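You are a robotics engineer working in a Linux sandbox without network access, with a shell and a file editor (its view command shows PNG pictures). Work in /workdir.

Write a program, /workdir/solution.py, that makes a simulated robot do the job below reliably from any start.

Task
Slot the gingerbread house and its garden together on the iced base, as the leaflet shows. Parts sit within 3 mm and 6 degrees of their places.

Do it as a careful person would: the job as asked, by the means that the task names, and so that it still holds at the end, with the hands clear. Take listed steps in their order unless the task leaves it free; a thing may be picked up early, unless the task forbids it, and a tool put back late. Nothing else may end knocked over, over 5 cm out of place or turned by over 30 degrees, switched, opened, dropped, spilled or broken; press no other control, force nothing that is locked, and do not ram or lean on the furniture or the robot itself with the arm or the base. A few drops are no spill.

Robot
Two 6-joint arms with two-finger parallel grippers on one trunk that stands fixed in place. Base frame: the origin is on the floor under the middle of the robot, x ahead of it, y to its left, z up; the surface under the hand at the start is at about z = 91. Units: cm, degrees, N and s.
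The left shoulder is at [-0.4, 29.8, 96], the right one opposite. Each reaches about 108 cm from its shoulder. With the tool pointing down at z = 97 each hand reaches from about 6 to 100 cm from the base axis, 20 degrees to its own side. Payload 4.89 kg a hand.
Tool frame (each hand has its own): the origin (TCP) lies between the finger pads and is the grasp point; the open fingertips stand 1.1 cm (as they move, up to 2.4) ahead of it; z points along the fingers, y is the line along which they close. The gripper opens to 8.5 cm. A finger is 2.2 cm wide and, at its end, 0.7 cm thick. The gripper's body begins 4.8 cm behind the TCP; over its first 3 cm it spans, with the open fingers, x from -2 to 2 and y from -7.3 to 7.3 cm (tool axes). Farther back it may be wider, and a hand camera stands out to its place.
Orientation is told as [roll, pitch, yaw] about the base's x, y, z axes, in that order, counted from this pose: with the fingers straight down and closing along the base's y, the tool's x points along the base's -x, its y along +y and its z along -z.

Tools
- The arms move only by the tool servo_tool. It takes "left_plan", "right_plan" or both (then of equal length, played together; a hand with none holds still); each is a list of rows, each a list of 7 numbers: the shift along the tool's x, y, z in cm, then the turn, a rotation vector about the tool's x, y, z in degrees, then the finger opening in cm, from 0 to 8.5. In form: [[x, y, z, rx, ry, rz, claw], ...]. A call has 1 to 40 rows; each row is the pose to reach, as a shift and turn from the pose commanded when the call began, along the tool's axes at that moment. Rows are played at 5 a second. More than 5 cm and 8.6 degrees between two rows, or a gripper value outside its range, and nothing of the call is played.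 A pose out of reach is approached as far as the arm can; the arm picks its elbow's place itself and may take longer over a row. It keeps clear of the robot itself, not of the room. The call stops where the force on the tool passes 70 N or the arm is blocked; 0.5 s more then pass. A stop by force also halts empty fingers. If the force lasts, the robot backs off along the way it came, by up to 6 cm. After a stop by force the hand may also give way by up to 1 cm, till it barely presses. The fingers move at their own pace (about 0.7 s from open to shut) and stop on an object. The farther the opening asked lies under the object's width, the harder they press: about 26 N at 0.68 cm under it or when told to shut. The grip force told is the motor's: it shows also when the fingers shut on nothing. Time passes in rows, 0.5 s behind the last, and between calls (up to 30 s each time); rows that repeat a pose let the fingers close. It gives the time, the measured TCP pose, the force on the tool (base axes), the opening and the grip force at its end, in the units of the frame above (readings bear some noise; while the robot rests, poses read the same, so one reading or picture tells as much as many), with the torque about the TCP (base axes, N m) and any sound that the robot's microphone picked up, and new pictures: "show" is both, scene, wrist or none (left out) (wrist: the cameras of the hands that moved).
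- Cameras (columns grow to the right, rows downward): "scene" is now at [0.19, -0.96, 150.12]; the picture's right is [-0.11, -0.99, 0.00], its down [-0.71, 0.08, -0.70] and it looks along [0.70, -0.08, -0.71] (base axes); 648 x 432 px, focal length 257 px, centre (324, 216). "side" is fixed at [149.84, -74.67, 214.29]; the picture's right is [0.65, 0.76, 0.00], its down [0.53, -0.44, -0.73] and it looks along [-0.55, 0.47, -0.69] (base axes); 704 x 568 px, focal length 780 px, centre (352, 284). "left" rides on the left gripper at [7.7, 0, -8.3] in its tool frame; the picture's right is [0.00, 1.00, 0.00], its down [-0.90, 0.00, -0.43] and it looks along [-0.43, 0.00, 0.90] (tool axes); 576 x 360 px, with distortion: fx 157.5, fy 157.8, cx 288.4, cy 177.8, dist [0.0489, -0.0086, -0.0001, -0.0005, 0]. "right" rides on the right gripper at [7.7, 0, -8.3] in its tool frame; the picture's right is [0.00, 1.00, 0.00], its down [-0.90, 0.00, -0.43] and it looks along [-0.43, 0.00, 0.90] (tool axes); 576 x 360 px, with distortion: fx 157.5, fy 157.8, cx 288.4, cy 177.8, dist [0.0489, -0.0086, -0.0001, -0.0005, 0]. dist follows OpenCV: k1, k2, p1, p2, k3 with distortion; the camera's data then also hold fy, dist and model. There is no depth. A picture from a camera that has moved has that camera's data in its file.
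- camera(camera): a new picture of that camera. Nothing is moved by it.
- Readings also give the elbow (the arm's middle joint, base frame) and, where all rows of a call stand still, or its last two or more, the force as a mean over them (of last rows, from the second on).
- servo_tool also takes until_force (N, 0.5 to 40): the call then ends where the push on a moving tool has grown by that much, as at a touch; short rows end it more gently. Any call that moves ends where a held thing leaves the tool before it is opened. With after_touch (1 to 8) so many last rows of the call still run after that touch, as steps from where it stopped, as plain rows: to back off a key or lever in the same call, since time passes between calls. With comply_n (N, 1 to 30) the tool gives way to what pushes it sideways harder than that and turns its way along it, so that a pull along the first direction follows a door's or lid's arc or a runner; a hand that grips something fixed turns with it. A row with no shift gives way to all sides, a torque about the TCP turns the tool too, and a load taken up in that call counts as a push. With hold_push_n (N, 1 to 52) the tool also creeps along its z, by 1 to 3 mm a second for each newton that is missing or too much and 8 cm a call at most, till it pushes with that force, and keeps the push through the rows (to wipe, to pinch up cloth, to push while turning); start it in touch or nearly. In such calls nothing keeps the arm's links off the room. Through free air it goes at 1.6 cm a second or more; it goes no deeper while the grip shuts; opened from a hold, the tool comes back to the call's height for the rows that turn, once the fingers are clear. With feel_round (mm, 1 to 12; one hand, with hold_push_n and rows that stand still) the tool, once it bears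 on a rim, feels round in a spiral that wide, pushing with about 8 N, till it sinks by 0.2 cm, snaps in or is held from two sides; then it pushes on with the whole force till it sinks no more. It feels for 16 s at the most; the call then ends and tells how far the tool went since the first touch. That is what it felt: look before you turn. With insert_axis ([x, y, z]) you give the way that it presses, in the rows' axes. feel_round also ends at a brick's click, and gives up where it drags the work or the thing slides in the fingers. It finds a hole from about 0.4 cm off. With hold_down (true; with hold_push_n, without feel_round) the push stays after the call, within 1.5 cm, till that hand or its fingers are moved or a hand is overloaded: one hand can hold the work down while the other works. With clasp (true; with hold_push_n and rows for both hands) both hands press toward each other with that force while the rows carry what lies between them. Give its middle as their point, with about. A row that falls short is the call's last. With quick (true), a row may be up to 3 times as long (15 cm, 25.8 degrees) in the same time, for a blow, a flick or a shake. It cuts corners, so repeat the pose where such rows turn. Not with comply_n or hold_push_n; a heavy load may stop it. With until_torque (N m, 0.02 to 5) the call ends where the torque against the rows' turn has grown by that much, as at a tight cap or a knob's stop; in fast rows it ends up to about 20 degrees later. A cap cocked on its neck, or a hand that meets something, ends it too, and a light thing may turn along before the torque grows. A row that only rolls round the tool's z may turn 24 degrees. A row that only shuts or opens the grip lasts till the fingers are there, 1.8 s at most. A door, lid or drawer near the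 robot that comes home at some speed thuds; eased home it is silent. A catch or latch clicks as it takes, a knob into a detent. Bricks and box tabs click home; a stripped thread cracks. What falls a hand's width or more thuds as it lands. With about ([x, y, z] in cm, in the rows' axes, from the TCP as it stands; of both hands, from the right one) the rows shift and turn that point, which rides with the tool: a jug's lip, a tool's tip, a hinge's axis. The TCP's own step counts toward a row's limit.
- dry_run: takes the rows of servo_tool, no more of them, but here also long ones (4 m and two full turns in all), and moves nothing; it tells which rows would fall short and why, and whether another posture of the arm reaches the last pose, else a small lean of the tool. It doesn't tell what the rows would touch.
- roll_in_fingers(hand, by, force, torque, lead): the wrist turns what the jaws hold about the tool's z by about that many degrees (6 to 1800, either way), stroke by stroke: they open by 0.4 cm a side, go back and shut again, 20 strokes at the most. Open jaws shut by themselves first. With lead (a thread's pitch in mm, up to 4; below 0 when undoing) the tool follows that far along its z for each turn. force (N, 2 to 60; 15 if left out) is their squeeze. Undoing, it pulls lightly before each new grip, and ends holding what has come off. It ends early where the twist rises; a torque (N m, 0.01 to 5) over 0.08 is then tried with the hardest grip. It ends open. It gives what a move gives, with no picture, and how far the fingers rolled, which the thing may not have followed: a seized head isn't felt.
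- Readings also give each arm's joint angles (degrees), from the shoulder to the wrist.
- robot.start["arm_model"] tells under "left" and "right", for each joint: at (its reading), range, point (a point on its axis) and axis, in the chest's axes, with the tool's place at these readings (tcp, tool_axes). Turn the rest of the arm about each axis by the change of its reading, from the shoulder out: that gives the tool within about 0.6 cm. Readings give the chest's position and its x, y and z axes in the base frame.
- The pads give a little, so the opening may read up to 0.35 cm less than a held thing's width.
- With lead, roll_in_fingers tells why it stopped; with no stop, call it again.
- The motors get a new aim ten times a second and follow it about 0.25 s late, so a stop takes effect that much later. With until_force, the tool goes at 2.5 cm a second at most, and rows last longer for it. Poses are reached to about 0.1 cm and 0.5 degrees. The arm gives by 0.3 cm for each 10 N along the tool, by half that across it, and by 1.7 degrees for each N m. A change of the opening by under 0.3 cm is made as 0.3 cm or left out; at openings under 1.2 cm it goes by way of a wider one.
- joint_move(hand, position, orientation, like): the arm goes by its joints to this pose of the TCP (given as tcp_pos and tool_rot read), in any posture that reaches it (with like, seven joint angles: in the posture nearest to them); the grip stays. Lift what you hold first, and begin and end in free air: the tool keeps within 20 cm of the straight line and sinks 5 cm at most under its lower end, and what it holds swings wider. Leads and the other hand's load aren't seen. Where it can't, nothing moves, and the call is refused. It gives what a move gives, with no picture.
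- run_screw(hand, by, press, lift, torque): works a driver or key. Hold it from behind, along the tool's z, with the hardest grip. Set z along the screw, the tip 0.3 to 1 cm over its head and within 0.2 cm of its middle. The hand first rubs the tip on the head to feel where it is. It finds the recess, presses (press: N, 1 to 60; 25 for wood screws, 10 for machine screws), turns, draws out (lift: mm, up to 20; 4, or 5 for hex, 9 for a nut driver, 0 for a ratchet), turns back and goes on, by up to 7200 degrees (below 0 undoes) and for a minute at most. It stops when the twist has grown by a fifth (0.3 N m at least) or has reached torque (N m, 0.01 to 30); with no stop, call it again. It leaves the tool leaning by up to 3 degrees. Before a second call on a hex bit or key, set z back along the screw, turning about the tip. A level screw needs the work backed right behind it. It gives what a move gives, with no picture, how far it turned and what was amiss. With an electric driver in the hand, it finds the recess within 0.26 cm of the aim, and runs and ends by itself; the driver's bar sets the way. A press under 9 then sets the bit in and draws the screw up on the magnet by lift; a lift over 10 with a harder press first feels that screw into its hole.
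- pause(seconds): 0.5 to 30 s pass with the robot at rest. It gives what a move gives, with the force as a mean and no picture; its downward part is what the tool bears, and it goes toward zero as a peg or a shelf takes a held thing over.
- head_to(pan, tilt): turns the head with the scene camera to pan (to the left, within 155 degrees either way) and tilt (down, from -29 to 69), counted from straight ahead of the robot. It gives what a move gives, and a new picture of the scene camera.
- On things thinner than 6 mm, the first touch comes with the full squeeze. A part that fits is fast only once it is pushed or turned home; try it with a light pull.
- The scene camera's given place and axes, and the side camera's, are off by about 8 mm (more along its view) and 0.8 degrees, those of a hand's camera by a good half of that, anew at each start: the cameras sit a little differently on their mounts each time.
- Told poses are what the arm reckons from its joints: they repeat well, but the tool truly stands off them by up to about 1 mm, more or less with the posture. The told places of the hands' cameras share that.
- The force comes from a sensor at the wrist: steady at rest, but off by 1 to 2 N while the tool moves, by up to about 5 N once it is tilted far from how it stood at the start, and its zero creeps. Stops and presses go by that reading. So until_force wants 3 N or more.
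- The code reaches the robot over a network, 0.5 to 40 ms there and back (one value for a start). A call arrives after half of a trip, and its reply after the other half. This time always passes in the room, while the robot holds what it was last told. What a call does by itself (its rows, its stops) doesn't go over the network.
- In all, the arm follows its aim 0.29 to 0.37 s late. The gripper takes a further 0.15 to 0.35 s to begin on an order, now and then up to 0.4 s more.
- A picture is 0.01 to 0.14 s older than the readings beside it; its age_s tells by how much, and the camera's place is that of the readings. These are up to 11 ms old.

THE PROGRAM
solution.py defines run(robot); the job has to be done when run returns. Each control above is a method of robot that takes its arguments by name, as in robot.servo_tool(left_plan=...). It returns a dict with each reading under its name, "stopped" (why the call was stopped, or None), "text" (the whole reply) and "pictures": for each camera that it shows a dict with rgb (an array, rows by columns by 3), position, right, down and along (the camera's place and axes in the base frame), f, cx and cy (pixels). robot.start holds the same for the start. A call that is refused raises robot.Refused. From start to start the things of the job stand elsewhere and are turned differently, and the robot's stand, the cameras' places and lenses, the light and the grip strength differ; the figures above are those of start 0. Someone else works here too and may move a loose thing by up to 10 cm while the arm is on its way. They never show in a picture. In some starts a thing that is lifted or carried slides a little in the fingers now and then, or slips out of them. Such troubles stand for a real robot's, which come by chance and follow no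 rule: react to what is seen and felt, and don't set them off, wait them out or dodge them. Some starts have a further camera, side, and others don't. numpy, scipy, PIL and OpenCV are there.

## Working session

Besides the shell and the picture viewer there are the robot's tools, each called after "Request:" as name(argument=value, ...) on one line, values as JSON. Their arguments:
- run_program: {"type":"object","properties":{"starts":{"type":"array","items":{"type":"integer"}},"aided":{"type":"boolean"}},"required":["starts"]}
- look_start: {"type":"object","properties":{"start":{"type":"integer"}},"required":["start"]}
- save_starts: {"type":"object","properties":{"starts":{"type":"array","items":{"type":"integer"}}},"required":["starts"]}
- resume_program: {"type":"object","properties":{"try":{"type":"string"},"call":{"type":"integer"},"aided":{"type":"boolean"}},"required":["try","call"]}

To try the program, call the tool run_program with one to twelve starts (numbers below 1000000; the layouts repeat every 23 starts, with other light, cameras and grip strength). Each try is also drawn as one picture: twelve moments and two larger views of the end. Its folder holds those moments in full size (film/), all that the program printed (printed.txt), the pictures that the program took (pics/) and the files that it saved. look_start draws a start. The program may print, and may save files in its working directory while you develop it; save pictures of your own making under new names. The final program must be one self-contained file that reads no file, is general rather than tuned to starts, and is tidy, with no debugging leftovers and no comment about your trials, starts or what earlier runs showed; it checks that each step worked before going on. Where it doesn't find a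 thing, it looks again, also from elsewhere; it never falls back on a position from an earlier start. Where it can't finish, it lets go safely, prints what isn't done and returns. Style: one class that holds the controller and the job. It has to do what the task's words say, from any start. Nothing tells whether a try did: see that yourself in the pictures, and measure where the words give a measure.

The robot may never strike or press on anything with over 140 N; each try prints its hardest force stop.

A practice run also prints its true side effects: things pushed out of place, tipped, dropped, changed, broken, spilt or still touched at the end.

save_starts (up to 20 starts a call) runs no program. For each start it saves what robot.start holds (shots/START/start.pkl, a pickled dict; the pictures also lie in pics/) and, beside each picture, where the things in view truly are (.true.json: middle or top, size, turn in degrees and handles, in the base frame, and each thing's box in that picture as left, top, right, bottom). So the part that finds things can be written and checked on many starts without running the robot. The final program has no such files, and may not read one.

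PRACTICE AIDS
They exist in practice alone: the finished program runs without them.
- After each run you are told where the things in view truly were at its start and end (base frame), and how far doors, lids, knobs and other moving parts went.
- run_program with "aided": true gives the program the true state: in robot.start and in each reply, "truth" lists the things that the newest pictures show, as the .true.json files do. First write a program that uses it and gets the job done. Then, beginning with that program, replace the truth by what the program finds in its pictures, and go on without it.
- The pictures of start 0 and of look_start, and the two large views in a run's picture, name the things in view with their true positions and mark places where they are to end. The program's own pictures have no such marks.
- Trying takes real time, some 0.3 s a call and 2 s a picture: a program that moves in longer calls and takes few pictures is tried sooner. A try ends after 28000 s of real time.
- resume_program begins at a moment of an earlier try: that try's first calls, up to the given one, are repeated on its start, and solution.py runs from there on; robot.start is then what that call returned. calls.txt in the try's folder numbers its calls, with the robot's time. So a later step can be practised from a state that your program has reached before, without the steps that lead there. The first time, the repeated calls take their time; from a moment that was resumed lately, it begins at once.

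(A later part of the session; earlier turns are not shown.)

```bash
cd /workdir && cat src/b2_job.py
```

```text
    # ------------------------------------------------------------ finding the things

    def survey(self):
        """Finds everything on the table and measures how the hands' cameras are mounted."""
        view = self.overview()
        self.put("board", SAME)
        for name, place in RACKED.items():
            self.put(name, pose(place), "board")
        self.scan("board", [view], (72, 34), (22, 28), [BOARD_TOP], np.arange(-115, -64, 1.5))
        self.scan("base", [view], (56, 5), (24, 32), [BASE_TOP], np.arange(0, 360, 3))
        self.scan("leaflet", [self.overview(tilt=30)], (90, 34), (16, 30), [TABLE_TOP], [-90])
        if not (self.calibrate("left") and self.calibrate("right") and self.locate_board()):
            return False
        self.note_tint(self.overview())
        for name in LOOSE:
            self.locate(name)
        return True

    def calibrate(self, hand):
        """Measures the camera's place on the hand from views of the base all round."""
        camera = hand + " camera"
        spreads = {"base": spread(1, 3), camera: spread(0.5, 0.5)}
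        told = self.local[camera]
        self.make_way_for(hand)
        for _ in range(3):
            self.local[camera] = told
            views = self.look(hand, self.middle_of("base"), [(0, 0, 27)], 0)
            if not self.recognise_base(views):
                self.scan("base", [self.overview()], TABLE_MIDDLE, TABLE_REACH, [BASE_TOP],
                          np.arange(0, 360, 3))
                continue
            for azimuth, roll in ((180, 90), (90, 140), (0, 20), (-90, -70), (0, -140)):
                elevation = 90 if roll == -140 else 63
                views += self.look(hand, self.middle_of("base"), [slanted(azimuth, elevation, 24)], roll)
            self.fit(spreads, views, 12, ["base"])
            self.fit(spreads, views, 2, ["base", hand])
            if len(views) > 3 and min(self.match(["base"], [view]) for view in views) > 0.5:
                self.note_tint(views[0])
                return True
        return False

    def landmarks(self):
        """The base, and the parts that sit on it with little play."""
        return ["base", *filter(is_plate, self.riders("base"))]

    def recognise_base(self, views):
        """Measures the base in views of the spot where it was; tells whether they show it."""
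        before = self.local["base"]
        for reach, loose in ((4, spread(0.2, 0.4)), (12, spread(1, 3)), (7, spread(2, 4))):
            self.local["base"] = before
            if reach == 7:
                self.scan("base", views, before[:2, 3], 13, [BASE_TOP], yaw_of(before) + np.arange(-44, 45, 2))
            self.fit({"base": loose}, views, reach, self.landmarks())
            if self.match(["base"], views) > 0.55 or self.match(self.landmarks(), views) > 0.55:
                return True
        self.local["base"] = before
        return False

    def locate_board(self):
        """Measures where the board stands by the parts in its racks."""
        for turn in (0, 40, -40):
            before = self.pose_of("board")
            views = [view for rack in ((0, -2, 5), (55, -2, 4))
                     for view in self.look_round(carry(before, rack), (turn + 150, turn + 260), 27, 60)]
            self.scan("board", views, before[:2, 3], 12, [BOARD_TOP], yaw_of(before) + np.arange(-9, 9, 0.7))
            self.fit({"board": spread((1, 1, 0.02), (0.05, 0.05, 1))}, views, 7, self.riders("board"))
            if self.match(self.riders("board"), views) > 0.35:
                return True
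        return False

    def search(self, name, thorough):
        """Looks for a part all over the table and notes the likeliest place."""
        views = [self.overview()]
        for y, x in product((38, 8, -10, -38), (45, 78)) if thorough else ():
            views += self.look_round((x, y, BOARD_TOP), [180], 32, 80)
        self.scan_for(name, views, TABLE_MIDDLE, TABLE_REACH, 10)
        self.unsure.add(name)

    def scan_for(self, name, views, around, extent, yaw_step):
        """Scans for a part that lies on the table, the board, a rack or the base."""
        if "lollipop" in name:
            return self.scan(name, views, around, extent, np.arange(92, 98, 0.5), [0])
        heights, yaws = (91.5, 92, 92.5, 95), np.arange(0, 180, yaw_step)
        if not is_plate(name):
            return self.scan(name, views, around, extent, heights, yaws)
        lying = pose(turn=(90, 0, 0)) @ pose(-np.mean(bounds_of(SHAPES[kind_of(name)]), axis=0))
        return self.scan(name, views, around, extent, heights, 2 * yaws, lying)

    def measure_seated(self, name, views):
        """Measures a part that was left in its place. A plate may lean in its slot either way."""
        left_at = self.local[name]
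        seat = min((PLACES[name] @ seat for _, seat in self.seats(name)),
                   key=lambda seat: norm(seat - left_at))
        leans = (0, -2, 2, -4, 4, -6, 6, -8, 8) if is_support(name) else (0,)
        choices = [seat @ pose((0, 0, -0.6), (lean, 0, 0)) @ pose((0, 0, 0.6)) for lean in leans]
        if self.choose_pose(name, [left_at, *choices], views) > 0.5 and is_plate(name):
            self.fit({name: IN_SLOT}, views, 2)
        elif "lollipop" in name:
            self.fit({name: spread(0.4, 0.01)}, views, 7)
            ball, tip = self.local[name][:3, 3], carry(seat, (0, 0, -STICK))
            self.local[name] = pose(ball) @ turn_onto(UP, ball - tip)
        else:
            self.fit({name: spread(0.3, 3)}, views, 4)

    def recognise(self, name, views):
        """Measures a part in views of the spot where it was; tells whether they show it."""
        if self.parent[name] == "base":
            if not self.recognise_base(views):
                return False
            self.measure_seated(name, views)
        elif self.parent[name] == "board":
            self.fit({name: spread((0.1, 0.05, 0.05), 0.3)}, views, 2)
        elif "lollipop" in name:
            if self.scan_for(name, views, self.middle_of(name), 13, 3) < 0.25:
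                return False
            self.fit({name: spread(0.7, 0.01)}, views, 7)
            self.find_stick(name, views, 180)
        else:
            if not is_plate(name) and self.scan_for(name, views, self.middle_of(name), 13, 3) > 0.25:
                self.fit({name: spread(0.7, 6)}, views, 7)
            if is_plate(name) or self.match([name], views) < 0.5:
                return self.tumble(name, views, spread((6, 6, 3), 120)) > 0.3 and self.match([name], views) > 0.4
        return self.match([name], views) > 0.35

    def locate(self, name):
        """Measures a part from close by, and searches the table if it isn't where it was.

        While it isn't known how a part lies or stands, the hands keep well above it.
        """
        for attempt in range(7):
            if name not in self.local:
                self.search(name, thorough=attempt > 0)
            middle, first = self.middle_of(name), yaw_of(self.pose_of(name)) - 90 + 50 * attempt
            from_afar = name in self.unsure
            views = self.look_round(middle, first + np.array([0, 120, 240]), *(30, 62) * from_afar)
            if self.recognise(name, views):
                self.unsure.discard(name)
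                if not from_afar and norm(self.middle_of(name) - middle) < 4:
                    return True
            elif self.parent[name] == "board" and attempt < 2:
                self.locate_board()
            elif from_afar and attempt % 2:
                self.forget(name)
            elif attempt > 0 or self.parent[name] is None:
                self.lose(name, middle)
        return False

    def is_placed(self, name):
        """Whether a part sits home in its place.

        A lollipop leans as its hole lets it, and so does a plate as long as the parts that are to
        hold it upright are still to come.
        """
        now, place = inv(self.pose_of("base")) @ self.pose_of(name), PLACES[name]
        point, limit = carry(inv(self.pose_of(name)), self.middle_of(name)), 6
        if "lollipop" in name:
            point, limit = (0, 0, -STICK), 9
        elif any(name in SUPPORTS[part] and self.parent.get(part) != "base" for part in SUPPORTS):
            point, limit = (0, 0, 0), 10
        if "lollipop" in name or "candy" in name:
            axis = 2 if "lollipop" in name else 0
            turn = min(angle(now[:3, axis], sign * place[:3, axis]) for sign in (1, -1))
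        else:
            turn = min(norm(numbers_of(inv(now) @ place @ twin)[3:]) for twin in (SAME, HALF_TURN))
        slides = "roof" in name or "candy" in name
        return norm(carry(now, point) - carry(place, point)) < (0.27 if slides else 0.33) and turn < limit

    # ------------------------------------------------------------ choosing a hold

    def holds(self, name):
        """Ways to hold a part: a cost, and the tool's pose in the part's frame."""
        how = HANDLING[kind_of(name)]
        if "lollipop" in name or "roof" in name:
            frame = SAME if "roof" in name else inv(self.pose_of(name)) @ pose(self.pose_of(name)[:3, 3])
            spots = [(0, frame @ pose((0, 0, how.pinch), (0, 0, turn))) for turn in range(0, 360, 12)]
            leans = range(-60, 61, 15)
        else:
            rolls = (0, 20, -20) if "candy" in name else (0,)
            asides = (0, 0.6, -0.6, 1.2, -1.2) if "fence" in name or "wall" in name else (0,)
            spots = [(abs(aside) + abs(roll) / 10 + 4 * rise,
                      pose(turn=(roll, 0, 0)) @ pose((aside, 0, how.pinch + rise), (0, 0, turn)))
                     for roll, aside, rise, turn in product(rolls, asides, (0, 0.15), (0, 180))]
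            leans = range(-40, 41, 10)
        for (cost, spot), lean in product(spots, leans):
            sine = np.sin(np.radians(lean))
            hold = (spot @ pose(turn=(0, lean, 0)) @ FINGERS_DOWN
                    @ pose((0.6 * sine, 0, 0.95 - 0.35 * abs(sine) - finger_tip(how.width))))
            stick = carry(inv(hold), -UP * np.linspace(1.2, STICK, 16)[:, None])
            if "lollipop" not in name or distance_to(gripper(2.3), stick, np.full(16, 0.27), 1) > 0.05:
                yield cost + abs(lean) / 15, hold

    def seats(self, name):
        """The poses that a part may take in its place, which all look alike, each with a cost."""
        if "lollipop" in name:
            return [(0, pose(turn=(0, 0, turn))) for turn in range(0, 360, 15)]
        rolls = (0, 20, -20) if "candy" in name else (0,)
        return [(turn / 400, pose(turn=(0, 0, turn)) @ pose(turn=(roll, 0, 0)))
                for turn, roll in product((0, 180), rolls)]

    @staticmethod
    def makeshift_holds(name):
        """Ways to hold a part that serve only to take it anew: a cost, the hold, its width and opening."""
        for (rank, (tips, pointing, closing, width, opening)), x, y, flip, lean in product(
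                enumerate(MAKESHIFTS[kind_of(name)]), (1, -1), (1, -1), (1, -1), (0, 15, -15)):
            mirror = np.array([x, y, 1])
            at_tips = from_axes(mirror * tips, mirror * pointing, flip * mirror * closing)
            hold = at_tips @ pose((0, 0, -0.015 * abs(lean)), (0, lean, 0)) @ pose((0, 0, -finger_tip(width)))
            yield 20 + rank + abs(lean) / 10, (hold, width, opening, True)

    def aim_for(self, name):
        """A part's place; a little uphill of it for one that has time to creep along the ridge."""
        creeps = kind_of(name) in ON_RIDGE and not self.finishing
        return pose(creeps * np.clip(2.4 * self.pose_of("base")[2, 1], -0.17, 0.17) * Y) @ PLACES[name]

    def drift(self, name):
        """How far a part that sits well on the house is off along the ridge, if that matters."""
        x, y, z = (inv(self.pose_of("base")) @ self.pose_of(name) - self.aim_for(name))[:3, 3]
        return y if kind_of(name) in ON_RIDGE and np.hypot(x, z) < 0.25 and 0.19 < abs(y) < 1.5 else 0

    def over_place(self, name, seat, height, aside=(0, 0)):
        """The pose of a part that is so high over its place."""
        return self.pose_of("base") @ self.aim_for(name) @ pose((*aside, height)) @ seat

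    @staticmethod
    def pick_poses(place, hold):
        """The tool's poses for a part at this place: on it, drawn back from it, and lifting it."""
        grasp = place @ hold
        return [grasp, grasp @ pose((0, 0, -APPROACH)), pose(LIFT * UP) @ grasp]

    def place_poses(self, name, hold, seat):
        tool = self.over_place(name, seat, 0) @ hold
        return [tool, tool @ pose((0, 0, -APPROACH)),
                self.over_place(name, seat, HANDLING[kind_of(name)].entry + HOVER) @ hold]

    @staticmethod
    def effort(hand, tools):
        """A cost for working at these tool poses; endless where one is out of reach."""
        cost = angle(tools[0][:3, 2], -UP) ** 2 / 1500 + norm(tools[0][:3, 3] - shoulder_of(hand)) / 30
        worst = 0
        for tool in tools:
            if np.isfinite(worst):
                worst = max(worst, strain(joints_for(hand, tool)))
        return cost + worst

    def has_room(self, grasp, name, tools, margin=0.1):
        """Whether the open hand is clear of everything but the part at these poses and between."""
        between = [tools[0] @ step(share * numbers_of(inv(tools[0]) @ tool))
                   for tool in tools[1:] for share in (0.3, 0.6, 1)]
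        for tool in [tools[0], *between]:
            joints = joints_for(grasp.hand, tool)
            if joints is None or self.clearance(grasp.hand, joints, grasp.opening, margin, [name]) < margin:
                return False
        return True

    def seats_for(self, hand, name, hold):
        """The seats that the hand reaches with this hold, each with its cost, the best first."""
        camera = (hold @ self.local[hand + " camera"])[:3, 3]
        choices = []
        for cost, seat in self.seats(name):
            behind_roof = ramp(carry(seat, camera)[1], 2, 5) if "lollipop" in name else 0
            cost += self.effort(hand, self.place_poses(name, hold, seat)) + 2 * behind_roof
            if np.isfinite(cost):
                choices.append((cost, seat))
        return cheapest_first(choices)

    def grasps(self, name, hands, tried):
        """The grasps with which the part can be taken, each with its cost, the best first."""
        how, choices = HANDLING[kind_of(name)], []
        holds = [(cost, (hold, how.width, how.opening, False)) for cost, hold in self.holds(name)]
        if self.parent[name] is None:
            holds += self.makeshift_holds(name)
        for hand, (cost, hold) in product(hands, holds):
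            grasp = Grasp(hand, *hold)
            tools = self.pick_poses(self.pose_of(name), grasp.hold)
            cost += self.effort(hand, tools) + 1.5 * tried.count(hand)
            if np.isfinite(cost) and self.has_room(grasp, name, tools[:1]):
                choices.append((cost, grasp))
        return cheapest_first(choices)

    def choose(self, name, hands, tried=()):
< truncated lines 282-416 >
...ng it."""
        self.shift(grasp.hand, -self.drift(name) * self.pose_of("base")[:3, 1], 0.05)
        self.let_go(grasp, name, "base")

    def show(self, grasp, spot):
        """Holds a part over a spot, in view of the other hand; gives tool poses that turn it round."""
        hand, watcher = grasp.hand, other(grasp.hand)
        postures = [np.r_[joints_for(hand, spot)[:5], roll] for roll in range(-150, 151, 60)]
        tools = [arm_at(hand, joints)[0] for joints in postures]
        sight = (spot[:3, 3] - UP, [slanted(turn, 35, 19) for turn in range(0, 360, 90)], None, 3, postures)
        if (all(self.clearance(hand, joints, grasp.opening, 2) >= 2 for joints in postures)
                and list(islice(self.viewpoints(watcher, *sight), 1))
                and self.carry_to(grasp, tools[0]) and self.look(watcher, *sight)):
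            return tools
        return []

    def measure_stick(self, grasp, name):
        """Turns a held lollipop round over a bare spot, where the other hand makes out its stick."""
        hand, watcher = grasp.hand, other(grasp.hand)
        self.set_fingers(watcher, 2)
        spots = [pose(spot + 8 * UP, (0, 0, 90 * SIDES[hand])) @ FINGERS_DOWN
                 for spot in self.bare_spots(hand, 7)]
        choices = [(self.effort(hand, [spot]) + norm(spot[:3, 3] - shoulder_of(watcher)) / 20
                    + norm(spot[:3, 3] - self.tools[hand][:3, 3]) / 60, spot) for spot in spots]
        tried, tools = [], []
        for cost, spot in cheapest_first(choices):
            if (not tools and np.isfinite(cost) and self.is_holding(grasp)
                    and all(norm(spot - earlier) > 5 for earlier in tried)):
                tried.append(spot)
                tools = self.show(grasp, spot)
        views = [self.snap(watcher) for tool in tools if self.carry_to(grasp, tool)] + [self.snap(hand)]
        mount, before = self.local[watcher + " camera"], self.local[name]
        self.fit({name: spread(0.3, 0.01), watcher + " camera": spread(0.1, 0.1)}, views, 7, [name])
        found = self.find_stick(name, views, 30) > 1
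        self.local[watcher + " camera"] = mount
        if not found:
            self.local[name] = before
        return found

    def measure_held(self, grasp, name, views, reach):
        """Measures the held part and its place in the same views; tells whether they show both.

        A plate's own camera sees it edge on. So that view tells how it lies across its slot, and
        the other hand's views tell how it has slid between the pads.
        """
        if not self.recognise_base(views):
            return False
        if "lollipop" in name:
            return self.match([name], views) > 0.35
        for support in SUPPORTS.get(name, ()):
            self.measure_seated(support, views)
        watcher, seen = other(grasp.hand) + " camera", [name, *self.landmarks()]
        mount, before = self.local[watcher], self.local[name]
        loose = spread((0.3, 0.05, 0.3), 4)
        if is_plate(name):
            slid = numbers_of(before @ grasp.hold) * (1, 0, 1, 0, 1, 0)
            self.local[name] = step(slid) @ inv(grasp.hold)
            loose = spread((0.3, 0.001, 0.3), (0.01, 3, 0.01))
        if len(views) > 1 or not is_plate(name):
            spreads = {name: loose, "base": spread(0.1, 0.2), watcher: spread(0.08, 0.15),
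                       **dict.fromkeys(SUPPORTS.get(name, ()), IN_SLOT / 2)}
            self.fit(spreads, views, reach, seen)
            if self.match([name], views) < 0.45:
                self.local.update({name: before, watcher: mount})
                self.tumble(name, views, loose * spread(3.5, 10))
                self.fit(spreads, views, 4, seen)
        found = self.match([name], views) > 0.35
        self.local[watcher] = mount
        if not found:
            self.local[name] = before
        elif is_plate(name):
            self.fit({name: spread((0.001, 0.02, 0.001), (0.2, 0.01, 0.2)), "base": spread(0.04, 0.1)},
                     views[-1:], 2, seen)
        return found

    def watch(self, grasp, name, goal, veer):
        """Has the other hand look at the held part; gives the hands that see it, if any do."""
        hand, watcher = grasp.hand, other(grasp.hand)
        foot = carry(self.pose_of(name), (0, 0, HANDLING[kind_of(name)].foot))
        facing = yaw_of(self.over_place(name, SAME, 0)) + veer
        self.set_fingers(watcher, 2)
        for azimuths, elevation in (((55, 125), 30), ((30, 150), 45)):
            views = [view for azimuth in azimuths if "lollipop" not in name for view in self.look(
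                watcher, foot, [slanted(facing + azimuth + turn, elevation, 21) for turn in (0, 180)],
                postures=[joints_for(hand, goal)])]
            if self.measure_held(grasp, name, views + [self.snap(hand)], 12):
                return [watcher, hand] if views else [hand]
        return []

    def way_in(self, name, seat, aside):
        """The poses that a part passes on its way in, from just over its place on.

        Where the plates under it lean, it catches one after the other and draws them upright.
        """
        top, catch = HANDLING[kind_of(name)].entry + 0.5, CATCH.get(kind_of(name))
        leans = [(0, 0)] * (catch is None)
        for support in SUPPORTS.get(name, ()):
            _, normal, _, origin = (inv(PLACES[name]) @ self.local[support])[:3].T
            crossing = (inv(PLACES[name]) @ PLACES[support])[0, 3]
            leans.append((normal @ (origin - catch * UP) / normal[0] - crossing, crossing))
        leans.sort(key=lambda lean: -abs(lean[0]))
        (first, crossing), (last, _) = leans[0], leans[-1]
        if abs(first - last) > 0.15:
            dip = 4.5 * np.sign(crossing)
            stages = [(first, top, dip), (first, catch - 0.15, dip), (last, catch - 0.15, dip),
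                      (last, catch - 0.6, 0), (0, catch - 0.7, 0)]
        elif abs(first) > 0.08:
            stages = [((first + last) / 2, top, 0), ((first + last) / 2, catch - 0.6, 0),
                      (0, catch - 0.7, 0)]
        else:
            stages = [(0, top, 0)]
        return [self.over_place(name, pose(turn=(0, dip, 0)) @ seat, height, aside + (along, 0))
                for along, height, dip in stages]

    def align(self, hand, name, wanted):
        """Brings the held part's lowest end to where it is wanted, as near as whole steps allow."""
        foot = (0, 0, HANDLING[kind_of(name)].foot)
        weights = np.array([1 if "lollipop" in name else 0.4, 1, 0.08])
        nudges = np.array(list(product(range(-2, 3), repeat=3))) * STEPS[:3]
        for _ in range(6):
            aim = inv(self.tools[hand]) @ wanted
            turn = numbers_of(aim @ inv(self.local[name]))[3:]
            if norm(turn) < 0.6 and norm((carry(inv(aim) @ self.local[name], foot) - foot) * weights) < 0.02:
                return
            options = []
            for extra in product((0, 1, -1), (0, 1, -1), (0,)):
                whole = (np.round(turn / STEPS[3:]) + extra) * STEPS[3:]
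                need = carry(aim, foot) - carry(pose(turn=whole) @ self.local[name], foot)
                shifts = np.round(need / STEPS[:3]) * STEPS[:3] + nudges
                misses = norm((need - shifts) @ aim[:3, :3] * weights, axis=1) + 0.01 * norm(shifts, axis=1)
                options.append((np.hypot(misses.min(), 0.025 * norm(whole - turn)) + 0.006 * whole.any(),
                                np.r_[shifts[misses.argmin()], whole]))
            move = min(options, key=lambda option: option[0])[1]
            if norm(move) < 0.01:
                return
            self.glide(hand, self.tools[hand] @ step(move))

    def lower(self, grasp, name, place, way):
        """Lowers the held part till it bears on something; gives how high it is over the place.

        It ends without a push, which would flick the part over as the fingers open.
        """
        hand, hanging = grasp.hand, self.forces[grasp.hand]
        heights = [np.inf, (self.pose_of(name)[:3, 3] - place[:3, 3]) @ way]
        while heights[-1] > 0.1 and heights[-2] - heights[-1] > 0.1 and self.is_holding(grasp):
            self.shift(hand, -(heights[-1] + 0.15) * way, 0.07, TOUCH)
            heights.append((self.pose_of(name)[:3, 3] - place[:3, 3]) @ way)
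        for _ in range(2):
            if (self.forces[hand] - hanging) @ way > 1.5:
                self.shift(hand, 0.1 * way)
        return heights[-1]

    def try_seat(self, grasp, name, seat, aside, cameras):
        """Measures the held part and lowers it once; gives how high it stopped, or None."""
        hand, top = grasp.hand, HANDLING[kind_of(name)].entry + 0.5

        def has_room():
            return self.has_room(grasp, name, self.place_poses(name, inv(self.local[name]), seat), -0.1)

        if not has_room():
            return None
        self.glide(hand, self.over_place(name, seat, top, aside) @ inv(self.local[name]), touch=2 * TOUCH)
        views = [self.snap(camera) for camera in cameras]
        if not (self.measure_held(grasp, name, views, 4) and has_room()):
            return None
        start, *stages = self.way_in(name, seat, aside)
        self.align(hand, name, start)
        for stage in stages:
            if not self.glide(hand, stage @ inv(self.local[name]), 0.07, TOUCH):
                break
        place = self.over_place(name, SAME, 0)
        height = self.lower(grasp, name, place, place[:3, 2])
        if height < SEATED:
            views = [self.snap(camera) for camera in cameras]
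            if self.match([name], views) < 0.35:
                self.measure_held(grasp, name, views, 12)
                height = (inv(place) @ self.pose_of(name))[2, 3]
        if not self.is_holding(grasp):
            return None
        if height >= SEATED:
            self.shift(hand, (top - height) * place[:3, 2], 0.15)
        return height

    def free_seats(self, grasp, name):
        """The seats that the hand can bring its part to, each with the tool's poses for it."""
        hold = inv(self.local[name])
        for _, seat in self.seats_for(grasp.hand, name, hold):
            tools = self.place_poses(name, hold, seat)
            if self.has_room(grasp, name, tools):
                yield seat, tools

    def place(self, grasp, name):
        """Brings the held part into its place, and lets go only if it went in."""
        for asides, veer in zip(tries(name), (0, 15, -15)):
            self.make_way_for(grasp.hand)
            if "lollipop" in name and any(self.free_seats(grasp, name)):
                self.measure_stick(grasp, name)
                self.make_way_for(grasp.hand)
            for seat, tools in self.free_seats(grasp, name):
                if self.carry_to(grasp, tools[2]):
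                    break
            else:
                return
            cameras = self.watch(grasp, name, tools[0], veer)
            for aside in asides if cameras else ():
                height = self.try_seat(grasp, name, seat, aside, cameras)
                if height is None:
                    break
                if height < SEATED:
                    self.let_go(grasp, name, "base")
                    return

    def set_down(self, grasp, name, origin):
        """Puts the held part aside: in its rack, on a handy spot, where it was, or straight below."""
        hand, places = grasp.hand, []
        if self.is_holding(grasp):
            self.make_way_for(hand)
            if name in RACKED and not grasp.makeshift:
                slots = [self.pose_of("board") @ pose(RACKED[name]) @ twin for twin in (SAME, HALF_TURN)]
                places = [(slot, "board") for slot in sorted(slots, key=lambda slot: norm(slot - origin))]
            places += [(place, None) for place in (*self.handy_places(grasp, name), origin)]
        for place, parent in places:
            tools = self.pick_poses(place, inv(self.local[name]))
            if self.has_room(grasp, name, tools) and self.carry_to(grasp, tools[2]):
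                break
        else:
            place, parent = pose((TABLE_TOP - self.middle_of(name)[2]) * UP) @ self.pose_of(name), None
        height = self.lower(grasp, name, place, UP)
        for aside in np.vstack(TRIES[:, 1:]) * (0.15, 0.07):
            if parent and height > 0.5 and self.is_holding(grasp):
                self.shift(hand, (LIFT - height) * UP, 0.15)
                self.align(hand, name, pose(LIFT * UP) @ place @ pose((*aside, 0)))
                height = self.lower(grasp, name, place, UP)
        self.let_go(grasp, name, parent if height < 0.5 else None)

    def move(self, grasp, name):
        """Lifts a gripped part and brings it to its place, or else sets it down again."""
        origin = self.pose_of(name)
        self.shift(grasp.hand, LIFT * UP, 0.15)
        if grasp.makeshift and "lollipop" not in name:
            grasp = self.hand_over(grasp, name)
        if not grasp.makeshift:
            self.place(grasp, name)
        if self.parent[name] in SIDES:
            self.set_down(grasp, name, origin)

    def assemble(self, name):
        """Brings one part to its place; tells whether it was then seen there."""
        tried = []
        for attempt in range(ATTEMPTS + 1):
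            if not self.locate(name):
                return False
            if self.is_placed(name):
                self.put(name, self.pose_of(name), "base")
                if not self.drift(name) or attempt > ATTEMPTS / 2:
                    return True
            covered = self.finishing and kind_of(name) not in UNCOVERED
            if attempt == ATTEMPTS or covered and not self.drift(name):
                return False
            self.park()
            grasp = self.reach_for(name, self.choose(name, SIDES, tried))
            if grasp:
                if self.take(grasp, name):
                    (self.slide_home if covered or self.drift(name) else self.move)(grasp, name)
                tried.append(grasp.hand)

    def inspect(self):
        """Looks at the finished work, sets right what it can, and gives the parts that are off."""
        self.finishing = True
        for _ in range(3):
            facing = yaw_of(self.pose_of("base"))
            views = self.look_round(self.middle_of("base") + 5 * UP, facing + np.arange(20, 360, 72), 27, 45)
            doubtful = [name for name in PLACES if name not in self.local or not (
                self.recognise(name, views) and self.is_placed(name) and not self.drift(name))]
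            off = [name for name in doubtful if not self.assemble(name)]
            if off == doubtful:
                break
        return off

    def build(self):
        left = list(PLACES)
        if self.survey():
            while left and self.assemble(left[0]):
                left.pop(0)
            left = left or self.inspect()
        self.park()
        print("Not done: " + ", ".join(left) if left else "The house and its garden are complete.")
```

```bash
cd /workdir && sed -n 280,420p src/b2_job.py
```

```text
    def choose(self, name, hands, tried=()):
        """Grasps to take the part with: first those that also bring it to its place."""
        grasps = self.grasps(name, hands, tried)
        direct = [(cost + more, grasp, seat) for cost, grasp in grasps if not grasp.makeshift
                  for more, seat in self.seats_for(grasp.hand, name, grasp.hold)]
        direct = (grasp for _, grasp, seat in cheapest_first(direct)
                  if self.has_room(grasp, name, self.place_poses(name, grasp.hold, seat)))
        others = [grasp for _, grasp in grasps if self.parent[name] not in ("board", "base")]
        for grasp in chain(islice(direct, 40), others):
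            tools = self.pick_poses(self.pose_of(name), grasp.hold)
            if self.has_room(grasp, name, tools[:2] if self.parent[name] in SIDES else tools):
                yield grasp

    def bare_spots(self, hand, radius):
        """The middles of level patches of the table or the board with nothing on them."""
        disc = np.array([slanted(turn, 0, r) for turn in range(0, 360, 20) for r in (radius / 2, radius)])
        for x, y in product(range(TABLE_FRONT + radius, 78, 3), range(-45, 60, 3)):
            floor = 112 - self.cast(disc + (x, y, 112), np.tile(-UP, (len(disc), 1)), without=hand)[0]
            if np.ptp(floor) < 0.1 and floor[0] < BOARD_TOP + 0.3:
                yield np.array([x, y, floor[0]])

    def handy_places(self, grasp, name):
        """Poses on bare spots where the hand can lay its part, the handiest first."""
        tilt = 80 if "lollipop" in name else 90 if grasp.makeshift else 0
        corners = carry(self.local[name], np.vstack([p.corners for p in self.pieces_of(name)]))
        attitudes = []
        for lean in range(-60, 61):
            tool = pose(turn=(0, lean, 0)) @ FINGERS_DOWN
            tool = pose(-carry(tool, corners)[:, 2].min() * UP) @ tool
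            touches = carry(tool, gripper_points(grasp.opening)[:, :3])[:, 2].min() < 0.1
            miss = abs(angle((tool @ self.local[name])[:3, 2], UP) - tilt)
            attitudes.append((miss + abs(lean) / 50 + 90 * touches, tool))
        attitude, choices = cheapest_first(attitudes)[0][1], []
        for spot, yaw in product(self.bare_spots(grasp.hand, 10 if "roof" in name else 8), range(0, 360, 30)):
            tool = pose(spot, (0, 0, yaw)) @ attitude
            place = tool @ self.local[name]
            cost = (self.effort(grasp.hand, [tool]) + norm(spot - self.middle_of("base")) / 15
                    + angle(place[:3, 2], shoulder_of(grasp.hand) - spot) / 60)
            if np.isfinite(cost):
                choices.append((cost, place))
        return [place for _, place in cheapest_first(choices)[:60]]

    # ------------------------------------------------------------ picking and placing

    def grip(self, grasp):
        """Closes the fingers on a part, no harder than it takes; tells whether they hold it."""
        for squeeze in SQUEEZES:
            self.set_fingers(grasp.hand, grasp.opening)
            self.set_fingers(grasp.hand, max(grasp.width - squeeze, 0))
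            if self.grips[grasp.hand] > LIGHT_GRIP:
                break
        return self.is_holding(grasp)

    def is_holding(self, grasp):
        return (self.grips[grasp.hand] > 1
                and abs(self.gaps[grasp.hand] - grasp.width) < 0.27 + 0.04 * grasp.width)

    def carry_to(self, grasp, goal):
        return self.is_holding(grasp) and self.travel(grasp.hand, goal)

    def draw_back(self, grasp):
        self.set_fingers(grasp.hand, grasp.opening)
        self.shift(grasp.hand, -APPROACH * self.tools[grasp.hand][:3, 2])

    def let_go(self, grasp, name, parent=None):
        """Opens the fingers and draws them back. A part that has slipped out lies somewhere below."""
        if self.is_holding(grasp):
            self.put(name, self.pose_of(name), parent)
        else:
            self.lose(name, self.middle_of(name))
        self.draw_back(grasp)

    def reach_for(self, name, grasps):
        """Makes a hand stand ready for the first of the grasps that it gets to, and gives that."""
        for grasp in islice(grasps, 20):
            self.set_fingers(grasp.hand, grasp.opening)
            if self.travel(grasp.hand, self.pick_poses(self.pose_of(name), grasp.hold)[1]):
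                return grasp
        return None

    def take(self, grasp, name):
        """Grips the part with the hand that stands ready at it; tells whether it holds it."""
        hand = grasp.hand
        view, before = self.snap(hand), self.local[name]
        self.fit({name: spread(0.05, 0.2)}, [view], 2)
        if self.match([name], [view]) < 0.25:
            self.local[name] = before
            return False
        ready = self.tools[hand]
        if not self.glide(hand, self.pose_of(name) @ grasp.hold, 0.15, TOUCH):
            self.glide(hand, ready)
            return False
        if not self.grip(grasp):
            self.draw_back(grasp)
            return False
        self.put(name, self.tools[hand] @ inv(grasp.hold), hand)
        return True

    def hold_out(self, grasp, name):
        """Holds a part where the other hand can take it in the usual way; tells whether it does."""
        giver, taker = grasp.hand, other(grasp.hand)
        fingers = gripper_points(HANDLING[kind_of(name)].opening)
        holds = [self.local[name] @ hold for _, hold in cheapest_first(self.holds(name))]
        holds = [hold for hold in holds if
                 distance_to(gripper(grasp.opening), carry(hold, fingers[:, :3]), fingers[:, 3], 1) > 0.4]
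        choices = []
        for spot, yaw, lean, hold in product(list(self.bare_spots(giver, 7))[::5], range(0, 360, 30),
                                             (-45, -25, 25, 45), holds[:2]):
            taking = pose(spot + 17 * UP, (0, 0, yaw)) @ pose(turn=(lean, 0, 0)) @ FINGERS_DOWN
            giving = taking @ inv(hold)
            cost = sum(self.effort(hand, [tool, tool @ pose((0, 0, -APPROACH))])
                       for hand, tool in ((giver, giving), (taker, taking)))
            if np.isfinite(cost):
                choices.append((cost, giving, joints_for(taker, taking)))
        return any(self.clearance(giver, joints_for(giver, giving), grasp.opening, 0.1, other_joints=joints) > 0
                   and self.carry_to(grasp, giving) for _, giving, joints in cheapest_first(choices)[:300])

    def hand_over(self, grasp, name):
        """Has the other hand take a held part in the usual way; gives the grasp that then has it."""
        taker = other(grasp.hand)
        self.make_way_for(grasp.hand)
        self.set_fingers(taker, HANDLING[kind_of(name)].opening)
        for turn in (0, 40, 80) if self.hold_out(grasp, name) else ():
            views = [view for azimuth in (0, 120, 240) for view in self.look(
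                taker, self.middle_of(name), [slanted(azimuth + turn, 45, 22)], clear_to=6)]
            if not self.is_holding(grasp):
                break
            self.tumble(name, views + [self.snap(grasp.hand)], spread(0.7, 25))
            taken = self.reach_for(name, self.choose(name, [taker]))
            if taken and self.take(taken, name):
                self.draw_back(grasp)
                return taken
        return grasp

    def slide_home(self, grasp, name):
        """Moves a gripped part along the ridge without lifting it."""
        self.shift(grasp.hand, -self.drift(name) * self.pose_of("base")[:3, 1], 0.05)
        self.let_go(grasp, name, "base")

    def show(self, grasp, spot):
```

```bash
cd /workdir && sed -n 1,340p src/b_job.py
```

```text
# ---------------------------------------------------------------- the job

# Where each part stands in its rack, in the frame of the board that carries both racks.
RACKED = {
    "wall 1": (0, -9, 0.3), "wall 2": (0, -4.5, 0.3),
    "door gable": (0, 0, 1.5), "window gable": (0, 4.5, 1.5),
    "fence 1": (50, -3.2, 1.5), "fence 2": (60, -3.2, 1.5),
    "lower tree half 1": (50, 1, 1.5), "lower tree half 2": (60, 1, 1.5),
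    "pointed tree half 1": (50, 5.2, 0.3), "pointed tree half 2": (60, 5.2, 0.3),
    "candy stick": (55, -12.4, 1.4)}
LOOSE = ("roof 1", "roof 2", "red lollipop", "yellow lollipop")

# The leaflet's steps in their order: where each part ends, in the frame of the base.
CROSSWISE = (0, 0, 90)
HOLE_DEPTH = 1.2
PLACES = {
    "window gable": pose((-4.5, 8.5, 0)), "door gable": pose((-4.5, -0.5, 0)),
    "wall 1": pose((-9.5, 4, 0), CROSSWISE), "wall 2": pose((0.5, 4, 0), CROSSWISE),
    "roof 1": pose((-8.22, 4, 8.75), (0, -45, 0)),
    "roof 2": pose((-0.78, 4, 8.75), (0, 45, 0)) @ HALF_TURN,
    "candy stick": pose((-4.5, 4, 12.75), CROSSWISE),
    "lower tree half 1": pose((9.5, 5.5, 0)), "lower tree half 2": pose((9.5, -4.5, 0)),
    "pointed tree half 1": pose((9.5, 5.5, 0), CROSSWISE),
    "pointed tree half 2": pose((9.5, -4.5, 0), CROSSWISE),
    "red lollipop": pose((-8.5, -5.5, STICK - HOLE_DEPTH)),
    "yellow lollipop": pose((-0.5, -5.5, STICK - HOLE_DEPTH)),
    "fence 1": pose((-10.1, -9.2, 0)), "fence 2": pose((1.1, -9.2, 0))}

# The plates that a part slots onto, and the height at which its slots catch them.
SUPPORTS = {"wall 1": ("door gable", "window gable"), "wall 2": ("door gable", "window gable"),
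            "pointed tree half 1": ("lower tree half 1",),
            "pointed tree half 2": ("lower tree half 2",)}
CATCH = {"wall": 3.0, "pointed tree half": 3.8}
UNCOVERED = ("candy stick", "pointed tree half", "red lollipop", "yellow lollipop", "fence")
ON_RIDGE = ("roof", "candy stick")  # nothing but friction keeps these from moving along it

# pinch: the height at which the fingers take the part, foot: that of its lowest end,
# entry: how far over its place it first may touch, width: what lies between the pads,
# opening: that of the fingers as they come and go.
Handling = namedtuple("Handling", "pinch foot entry width opening")
HANDLING = {
    "window gable": Handling(9.3, -1.2, 1.2, 0.8, 2.0),
    "door gable": Handling(9.3, -1.2, 1.2, 0.8, 2.0),
    "wall": Handling(4.7, 0, 7.4, 0.8, 2.0),
    "roof": Handling(1.6, 0, 0.9, 2.05, 3.6),
    "candy stick": Handling(0.68, 0, 0.6, 1.2, 2.4),
    "lower tree half": Handling(6.5, -1.2, 1.2, 0.8, 2.0),
    "pointed tree half": Handling(8.72, 0, 7.5, 0.8, 1.8),
    "red lollipop": Handling(0, -STICK, HOLE_DEPTH, 2.15, 3.6),
    "yellow lollipop": Handling(0, -STICK, HOLE_DEPTH, 2.15, 3.6),
    "fence": Handling(2.0, -1.2, 1.2, 0.8, 1.8)}

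# Other ways to take a part, the best first, for when it lies so that the usual one is barred. Each gives
# where the finger tips end, the way that they point, the line along which they close, the width between
# them and their opening.
BY_SLOT = [((6.75, 0.15, 4.25), Y, X, 2.55, 2.8)]
BY_TIER = [((0, 0.2, 3.9), Y, X, 5.2, 6.4), ((0, 0.2, 1.3), Y, X, 6.4, 7.4), ((0, 0.2, 6.3), Y, X, 3.7, 4.8)]
BY_STICK = [(0.3 * way - 2.7 * UP, way, np.cross(way, UP), 0.65, 2)
            for way in (pose(turn=(0, 0, turn))[:3, 0] for turn in range(0, 91, 15))]
MAKESHIFTS = {
    "window gable": BY_SLOT, "door gable": [((4.75, 0.2, 2.6), Y, X, 6.5, 7.6), *BY_SLOT],
    "wall": [*[((x, 0.2, 3), Y, UP, 6, 7) for x in (3.4, 5.7, 1.7, 0)], ((5.68, 0.15, 1.3), Y, X, 1.45, 1.7)],
    "fence": [((0, 0.2, 1.4), Y, X, 6, 7), ((0.6, 0.2, 1.05), Y, UP, 4.5, 5.5)],
    "roof": [((-3.3, 0, 0), X, UP, 0.8, 2), ((0, -4.9, 0), Y, UP, 0.8, 2)], "candy stick": [],
    "lower tree half": BY_TIER, "pointed tree half": BY_TIER,
    "red lollipop": BY_STICK, "yellow lollipop": BY_STICK}

# hold: the tool's pose in the part's frame.
Grasp = namedtuple("Grasp", "hand hold width opening makeshift")

TABLE_FRONT, TABLE_MIDDLE, TABLE_REACH = 30, (62, 3), (36, 62)
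SKY = directions_all_round(160)[88:]
WAYS_OUT = [(0, 4), (0, 8), (9, 0), (0, 13), (8, 8), (0, 19), (20, 0), (0, 26), (16, 14)]
DETOURS = np.array([(15, 0, 0, 0, 0, 0), (0, 15, 0, 15, 0, 0), (0, 0, 15, 15, 0, 0)])
JOINT_WEIGHTS = np.array([1, 1, 0.7, 0.4, 0.4, 0.2])
AT_REST = (-23, 0, 62, 62, 90, 0)
FULL_GAP = 8.5
APPROACH, LIFT, HOVER = 4.5, 3.2, 3.0
TOUCH, SEATED = 3.5, 0.35
ATTEMPTS = 8
SQUEEZES, LIGHT_GRIP = (0.2, 0.26, 0.33, 0.4, 0.5), 3.5  # gingerbread keeps a dent from about 7 N on

# Where to try again, along a part and across it, when it has met a rim.
TRIES = np.array([[(0, 0), (0, 1), (0, -1), (1, 0), (-1, 0)],
                  [(0, 0), (0, 2), (0, -2), (2, 0), (-2, 0)],
                  [(0, 0), (1, 1), (-1, -1), (1, -1), (-1, 1)]])


def kind_of(name):
    return name.rstrip(" 12")


def is_plate(name):
    return HANDLING[kind_of(name)].width < 1


def is_support(name):
    return any(name in supports for supports in SUPPORTS.values())


def tries(name):
    """Where to aim a part, beside its place: rounds of tries."""
    if kind_of(name) in CATCH:
        return TRIES[..., ::-1] * (0.15, 0.1)
    if "roof" in name:
        return TRIES * (0.1, 0.05) + (0.12, 0)  # it slides down to the gables' lips by itself
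    return TRIES * (0.11 if "lollipop" in name else (0.14 if is_plate(name) else 0.06, 0.055))


def spread(shift, turn):
    """How far a pose may be off: along its axes, and about them."""
    return np.r_[np.broadcast_to(shift, 3), np.broadcast_to(turn, 3)].astype(float)


IN_SLOT = spread((0.04, 0.05, 0.04), (1.5, 0.2, 0.5))


def yaw_of(matrix):
    return np.degrees(np.arctan2(matrix[1, 0], matrix[0, 0]))


def slanted(azimuth, elevation, distance):
    return carry(pose(turn=(0, 0, azimuth)) @ pose(turn=(0, -elevation, 0)), (distance, 0, 0))


def cheapest_first(choices):
    """Sorts tuples by the cost that each begins with."""
    return sorted(choices, key=lambda choice: choice[0])


def strain(joints):
    """A cost for postures near the arm's limits."""
    if joints is None:
        return np.inf
    return (max(35 - joints[2], 0) / 8 + max(-15 - joints[0], 0) / 10
            + ((joints[4] - 90) / 50) ** 2 + (joints[5] / 150) ** 6)


class GingerbreadBuilder:
    """Keeps a model of the table, moves the arms through it and builds the house."""

    def __init__(self, robot):
        self.robot = robot
        self.tools, self.gaps, self.grips, self.forces = {}, {}, {}, {}
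        self.openings = dict.fromkeys(SIDES, FULL_GAP)
        self.parent, self.local, self.tints = {}, {}, {}
        self.unsure, self.finishing = set(), False
        self.read(robot.start)
        self.put("table", pose((0, 0, TABLE_TOP)))
        self.put("mast", SAME)
        for hand in SIDES:
            self.put(hand + " camera", self.told_pose(robot.start["pictures"][hand]), hand)

    # ------------------------------------------------------------ the model of the table

    def put(self, name, world_pose, parent=None):
        """Notes where a thing is; from now on it rides with its parent."""
        self.local[name] = inv(self.pose_of(parent)) @ world_pose
        self.parent[name] = parent

    def lose(self, name, near):
        """Notes that a part is loose somewhere near a point."""
        self.put(name, pose(np.r_[near[:2], BASE_TOP] - self.middle_of(name)) @ self.pose_of(name))
        self.unsure.add(name)

    def forget(self, name):
        self.local.pop(name, None)
        self.parent.pop(name, None)

    def pose_of(self, name, view=None):
        """A thing's pose in the robot's base frame, now or when a view was taken."""
        if name is None:
            return SAME
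        if name in SIDES:
            return (view or self).tools[name]
        return self.pose_of(self.parent[name], view) @ self.local[name]

    def middle_of(self, name):
        return carry(self.pose_of(name), np.mean(bounds_of(self.pieces_of(name)), axis=0))

    def pieces_of(self, name, view=None):
        if name in SIDES:
            return gripper(round((view or self).gaps[name], 1))
        if "roof" in name and self.parent[name] in SIDES:
            return gripped_roof(round(yaw_of(inv(self.local[name])) / 5) * 5,
                                round(self.grips[self.parent[name]]))
        return SHAPES.get(kind_of(name), [])

    def riders(self, name):
        return [n for n, parent in self.parent.items() if parent == name and self.pieces_of(n)]

    def clearance(self, hand, joints, gap, limit, ignore=(), load=(), other_joints=None):
        """How near the arm, and the points of a load (tool frame), come to anything else."""
        tool, arm = arm_at(hand, joints)
        other_tool, other_arm = arm_at(
            other(hand), self.joints[other(hand)] if other_joints is None else other_joints)
        balls = np.vstack([gripper_points(round(gap, 1)), *[np.c_[p, np.zeros(len(p))] for p in load]])
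        points = np.vstack([carry(tool, balls[:, :3]), arm[:, :3]])
        radii = np.r_[balls[:, 3], arm[:, 3]]
        for name in [*self.local, other(hand)]:
            if name not in ignore and self.parent.get(name) != hand and self.pieces_of(name):
                at = other_tool if name in SIDES else self.pose_of(name)
                limit = distance_to(self.pieces_of(name), carry(inv(at), points), radii, limit)
        return min(limit, (cdist(points, other_arm[:, :3]).min(1) - radii).min() - ARM_RADIUS - 2)

    # ------------------------------------------------------------ moving

    def read(self, reply):
        self.joints = {hand: np.delete(reply[hand + "_joint angles"], 2) for hand in SIDES}
        for hand in SIDES:
            turn = Rotation.from_euler("xyz", reply[hand + "_tool_rot"], degrees=True)
            self.tools[hand] = pose(reply[hand + "_tcp_pos"],
                                    turn.as_rotvec(degrees=True)) @ FINGERS_DOWN
            self.gaps[hand], self.grips[hand] = reply[hand + "_finger_gap"], reply[hand + "_grip_force"]
            self.forces[hand] = np.array(reply.get(hand + "_mean force")
                                         or reply[hand + "_contact_force"])

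    def play(self, hand, rows, **options):
        """Plays rows of six numbers with the opening that the hand is to have."""
        plan = [[*map(float, row), float(self.openings[hand])] for row in rows]
        try:
            reply = self.robot.servo_tool(**{hand + "_plan": plan}, **options)
        except self.robot.Refused as refusal:
            return {"stopped": str(refusal)}
        self.read(reply)
        return reply

    def set_fingers(self, hand, opening):
        if opening != self.openings[hand]:
            self.openings[hand] = opening
            self.play(hand, np.zeros((6, 6)))

    def glide(self, hand, goal, pace=0.4, touch=None):
        """Moves the tool straight to the goal, so far a row; tells whether nothing stopped it."""
        for _ in range(6):
            move = numbers_of(inv(self.tools[hand]) @ goal)
            count = int(max(norm(move[:3]) / pace, norm(move[3:]) / 3)) + 1
            rows = [np.round(move * k / count / STEPS) * STEPS for k in range(1, min(count, 38) + 1)]
            if self.play(hand, rows + rows[-1:] * 2, **({"until_force": touch} if touch else {}))["stopped"]:
                return False
            if count <= 38:
                return True
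        return False

    def shift(self, hand, by, pace=0.4, touch=None):
        return self.glide(hand, pose(by) @ self.tools[hand], pace, touch)

    @staticmethod
    def leg(hand, start, end):
        """Joint angles from start to end, one set for each row, setting off and ending gently."""
        tools = [arm_at(hand, joints)[0] for joints in np.linspace(start, end, 9)]
        steps = np.array([numbers_of(inv(a) @ b) for a, b in zip(tools, tools[1:])])
        rows = 8 * max(norm(steps[:, :3], axis=1).max() / 4.2, norm(steps[:, 3:], axis=1).max() / 7.4,
                       np.abs(end - start).max() / 8 / 9)
        count = int(rows * np.pi / 2) + 2
        return [start + (end - start) * (1 - np.cos(np.pi * k / count)) / 2
                for k in range(1, count + 1)]

    @staticmethod
    def withdrawn(hand, tool, back, rise):
        """Joint angles for the tool so far back and higher; if need be drawn in, or else leaning."""
        inward = unit((shoulder_of(hand) - tool[:3, 3]) * (1, 1, 0))
        tool = pose(rise * UP) @ tool @ pose((0, 0, -back))
        axis = np.cross(UP, inward) @ tool[:3, :3]
        for tools in ((pose(way * inward) @ tool for way in range(0, back + rise + 1, 2)),
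                      (tool @ pose(turn=lean * axis) for lean in range(0, 31, 5))):
            postures = (joints_for(hand, tool) for tool in tools)
            yield from islice((joints for joints in postures if joints is not None), 1)

    def route(self, hand, goal):
        """Rows of joint angles that lead to the goal clear of everything, or None."""
        start, first, last = self.tools[hand], self.joints[hand], joints_for(hand, goal)
        if last is None:
            return None
        load = [carry(self.local[name], p.points[::2])
                for name in self.riders(hand) for p in self.pieces_of(name)]
        gap = self.gaps[hand] if load else self.openings[hand]
        ends = [(tool[:3, 3], self.clearance(hand, joints, gap, 1.5, load=load))
                for tool, joints in ((start, first), (goal, last))]
        stops = [joints for tool in (start, goal) for way in WAYS_OUT
                 for joints in self.withdrawn(hand, tool, *way)]
        stops = np.array([first, last, *np.unique(stops, axis=0)])
        chance = np.random.default_rng(0)
        detours = [chance.choice(stops, (40, 2)).mean(1) + chance.normal(size=(40, 3)) @ DETOURS,
                   chance.choice(stops, 30) + chance.normal(size=(30, 3)) @ DETOURS / 3]
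        stops = np.vstack([stops, np.clip(np.vstack(detours), *JOINT_RANGE.T)])
        lengths = cdist(stops * JOINT_WEIGHTS, stops * JOINT_WEIGHTS) + 8

        def is_clear(joints):
            tcp = arm_at(hand, joints)[0][:3, 3]
            needs = [(norm(tcp - at), room - 0.1) for at, room in ends]
            need = min(2.5, *(max(room, min(room, 0) + 0.12 * way) for way, room in needs))
            return self.clearance(hand, joints, gap, need, load=load) >= need

        @lru_cache(maxsize=None)
        def is_open(a, b):
            way = norm(arm_at(hand, stops[a])[0][:3, 3] - arm_at(hand, stops[b])[0][:3, 3])
            count = int(max(way / 1.5, np.abs(stops[a] - stops[b]).max() / 6)) + 2
            return all(map(is_clear, chance.permutation(np.linspace(stops[a], stops[b], count + 1))))

        for attempt in range(250):
            if attempt == 1:
                lengths[:, [not is_clear(joints) for joints in stops]] = np.inf
            before = dijkstra(lengths, indices=0, return_predecessors=True)[1]
            path = [1]
            while path[0] > 0:
                path.insert(0, before[path[0]])
            if path[0] < 0:
                break
            legs = list(zip(path, path[1:]))
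            closed = next((leg for leg in legs if not is_open(*leg)), None)
            if closed is None:
                return [joints for a, b in legs for joints in self.leg(hand, stops[a], stops[b])] + [last]
            lengths[closed] = np.inf
        return None

    def travel(self, hand, goal):
        """Takes the tool to the goal through free air; tells whether it got there."""
        route = self.route(hand, goal)
        if route is None:
            return False
        tools = [arm_at(hand, joints)[0] for joints in route]
        while tools:
            rows = []
            while tools and len(rows) < 40 and not (rows and norm(rows[-1][3:]) > 140):
                end = tools.pop(0)
                rows.append(numbers_of(inv(self.tools[hand]) @ end))
            stopped = self.play(hand, rows)["stopped"]
            miss = numbers_of(inv(self.tools[hand]) @ end)
            if stopped or norm(miss[:3]) > 0.7 or norm(miss[3:]) > 2:
                return False
        return True

    def park(self, *hands):
        """Takes these hands, or both, out of the way; one may have to wait for the other."""
        for hand in hands or (*SIDES, *SIDES):
            rest = arm_at(hand, AT_REST)[0]
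            if norm(self.tools[hand][:3, 3] - rest[:3, 3]) > 1:
```

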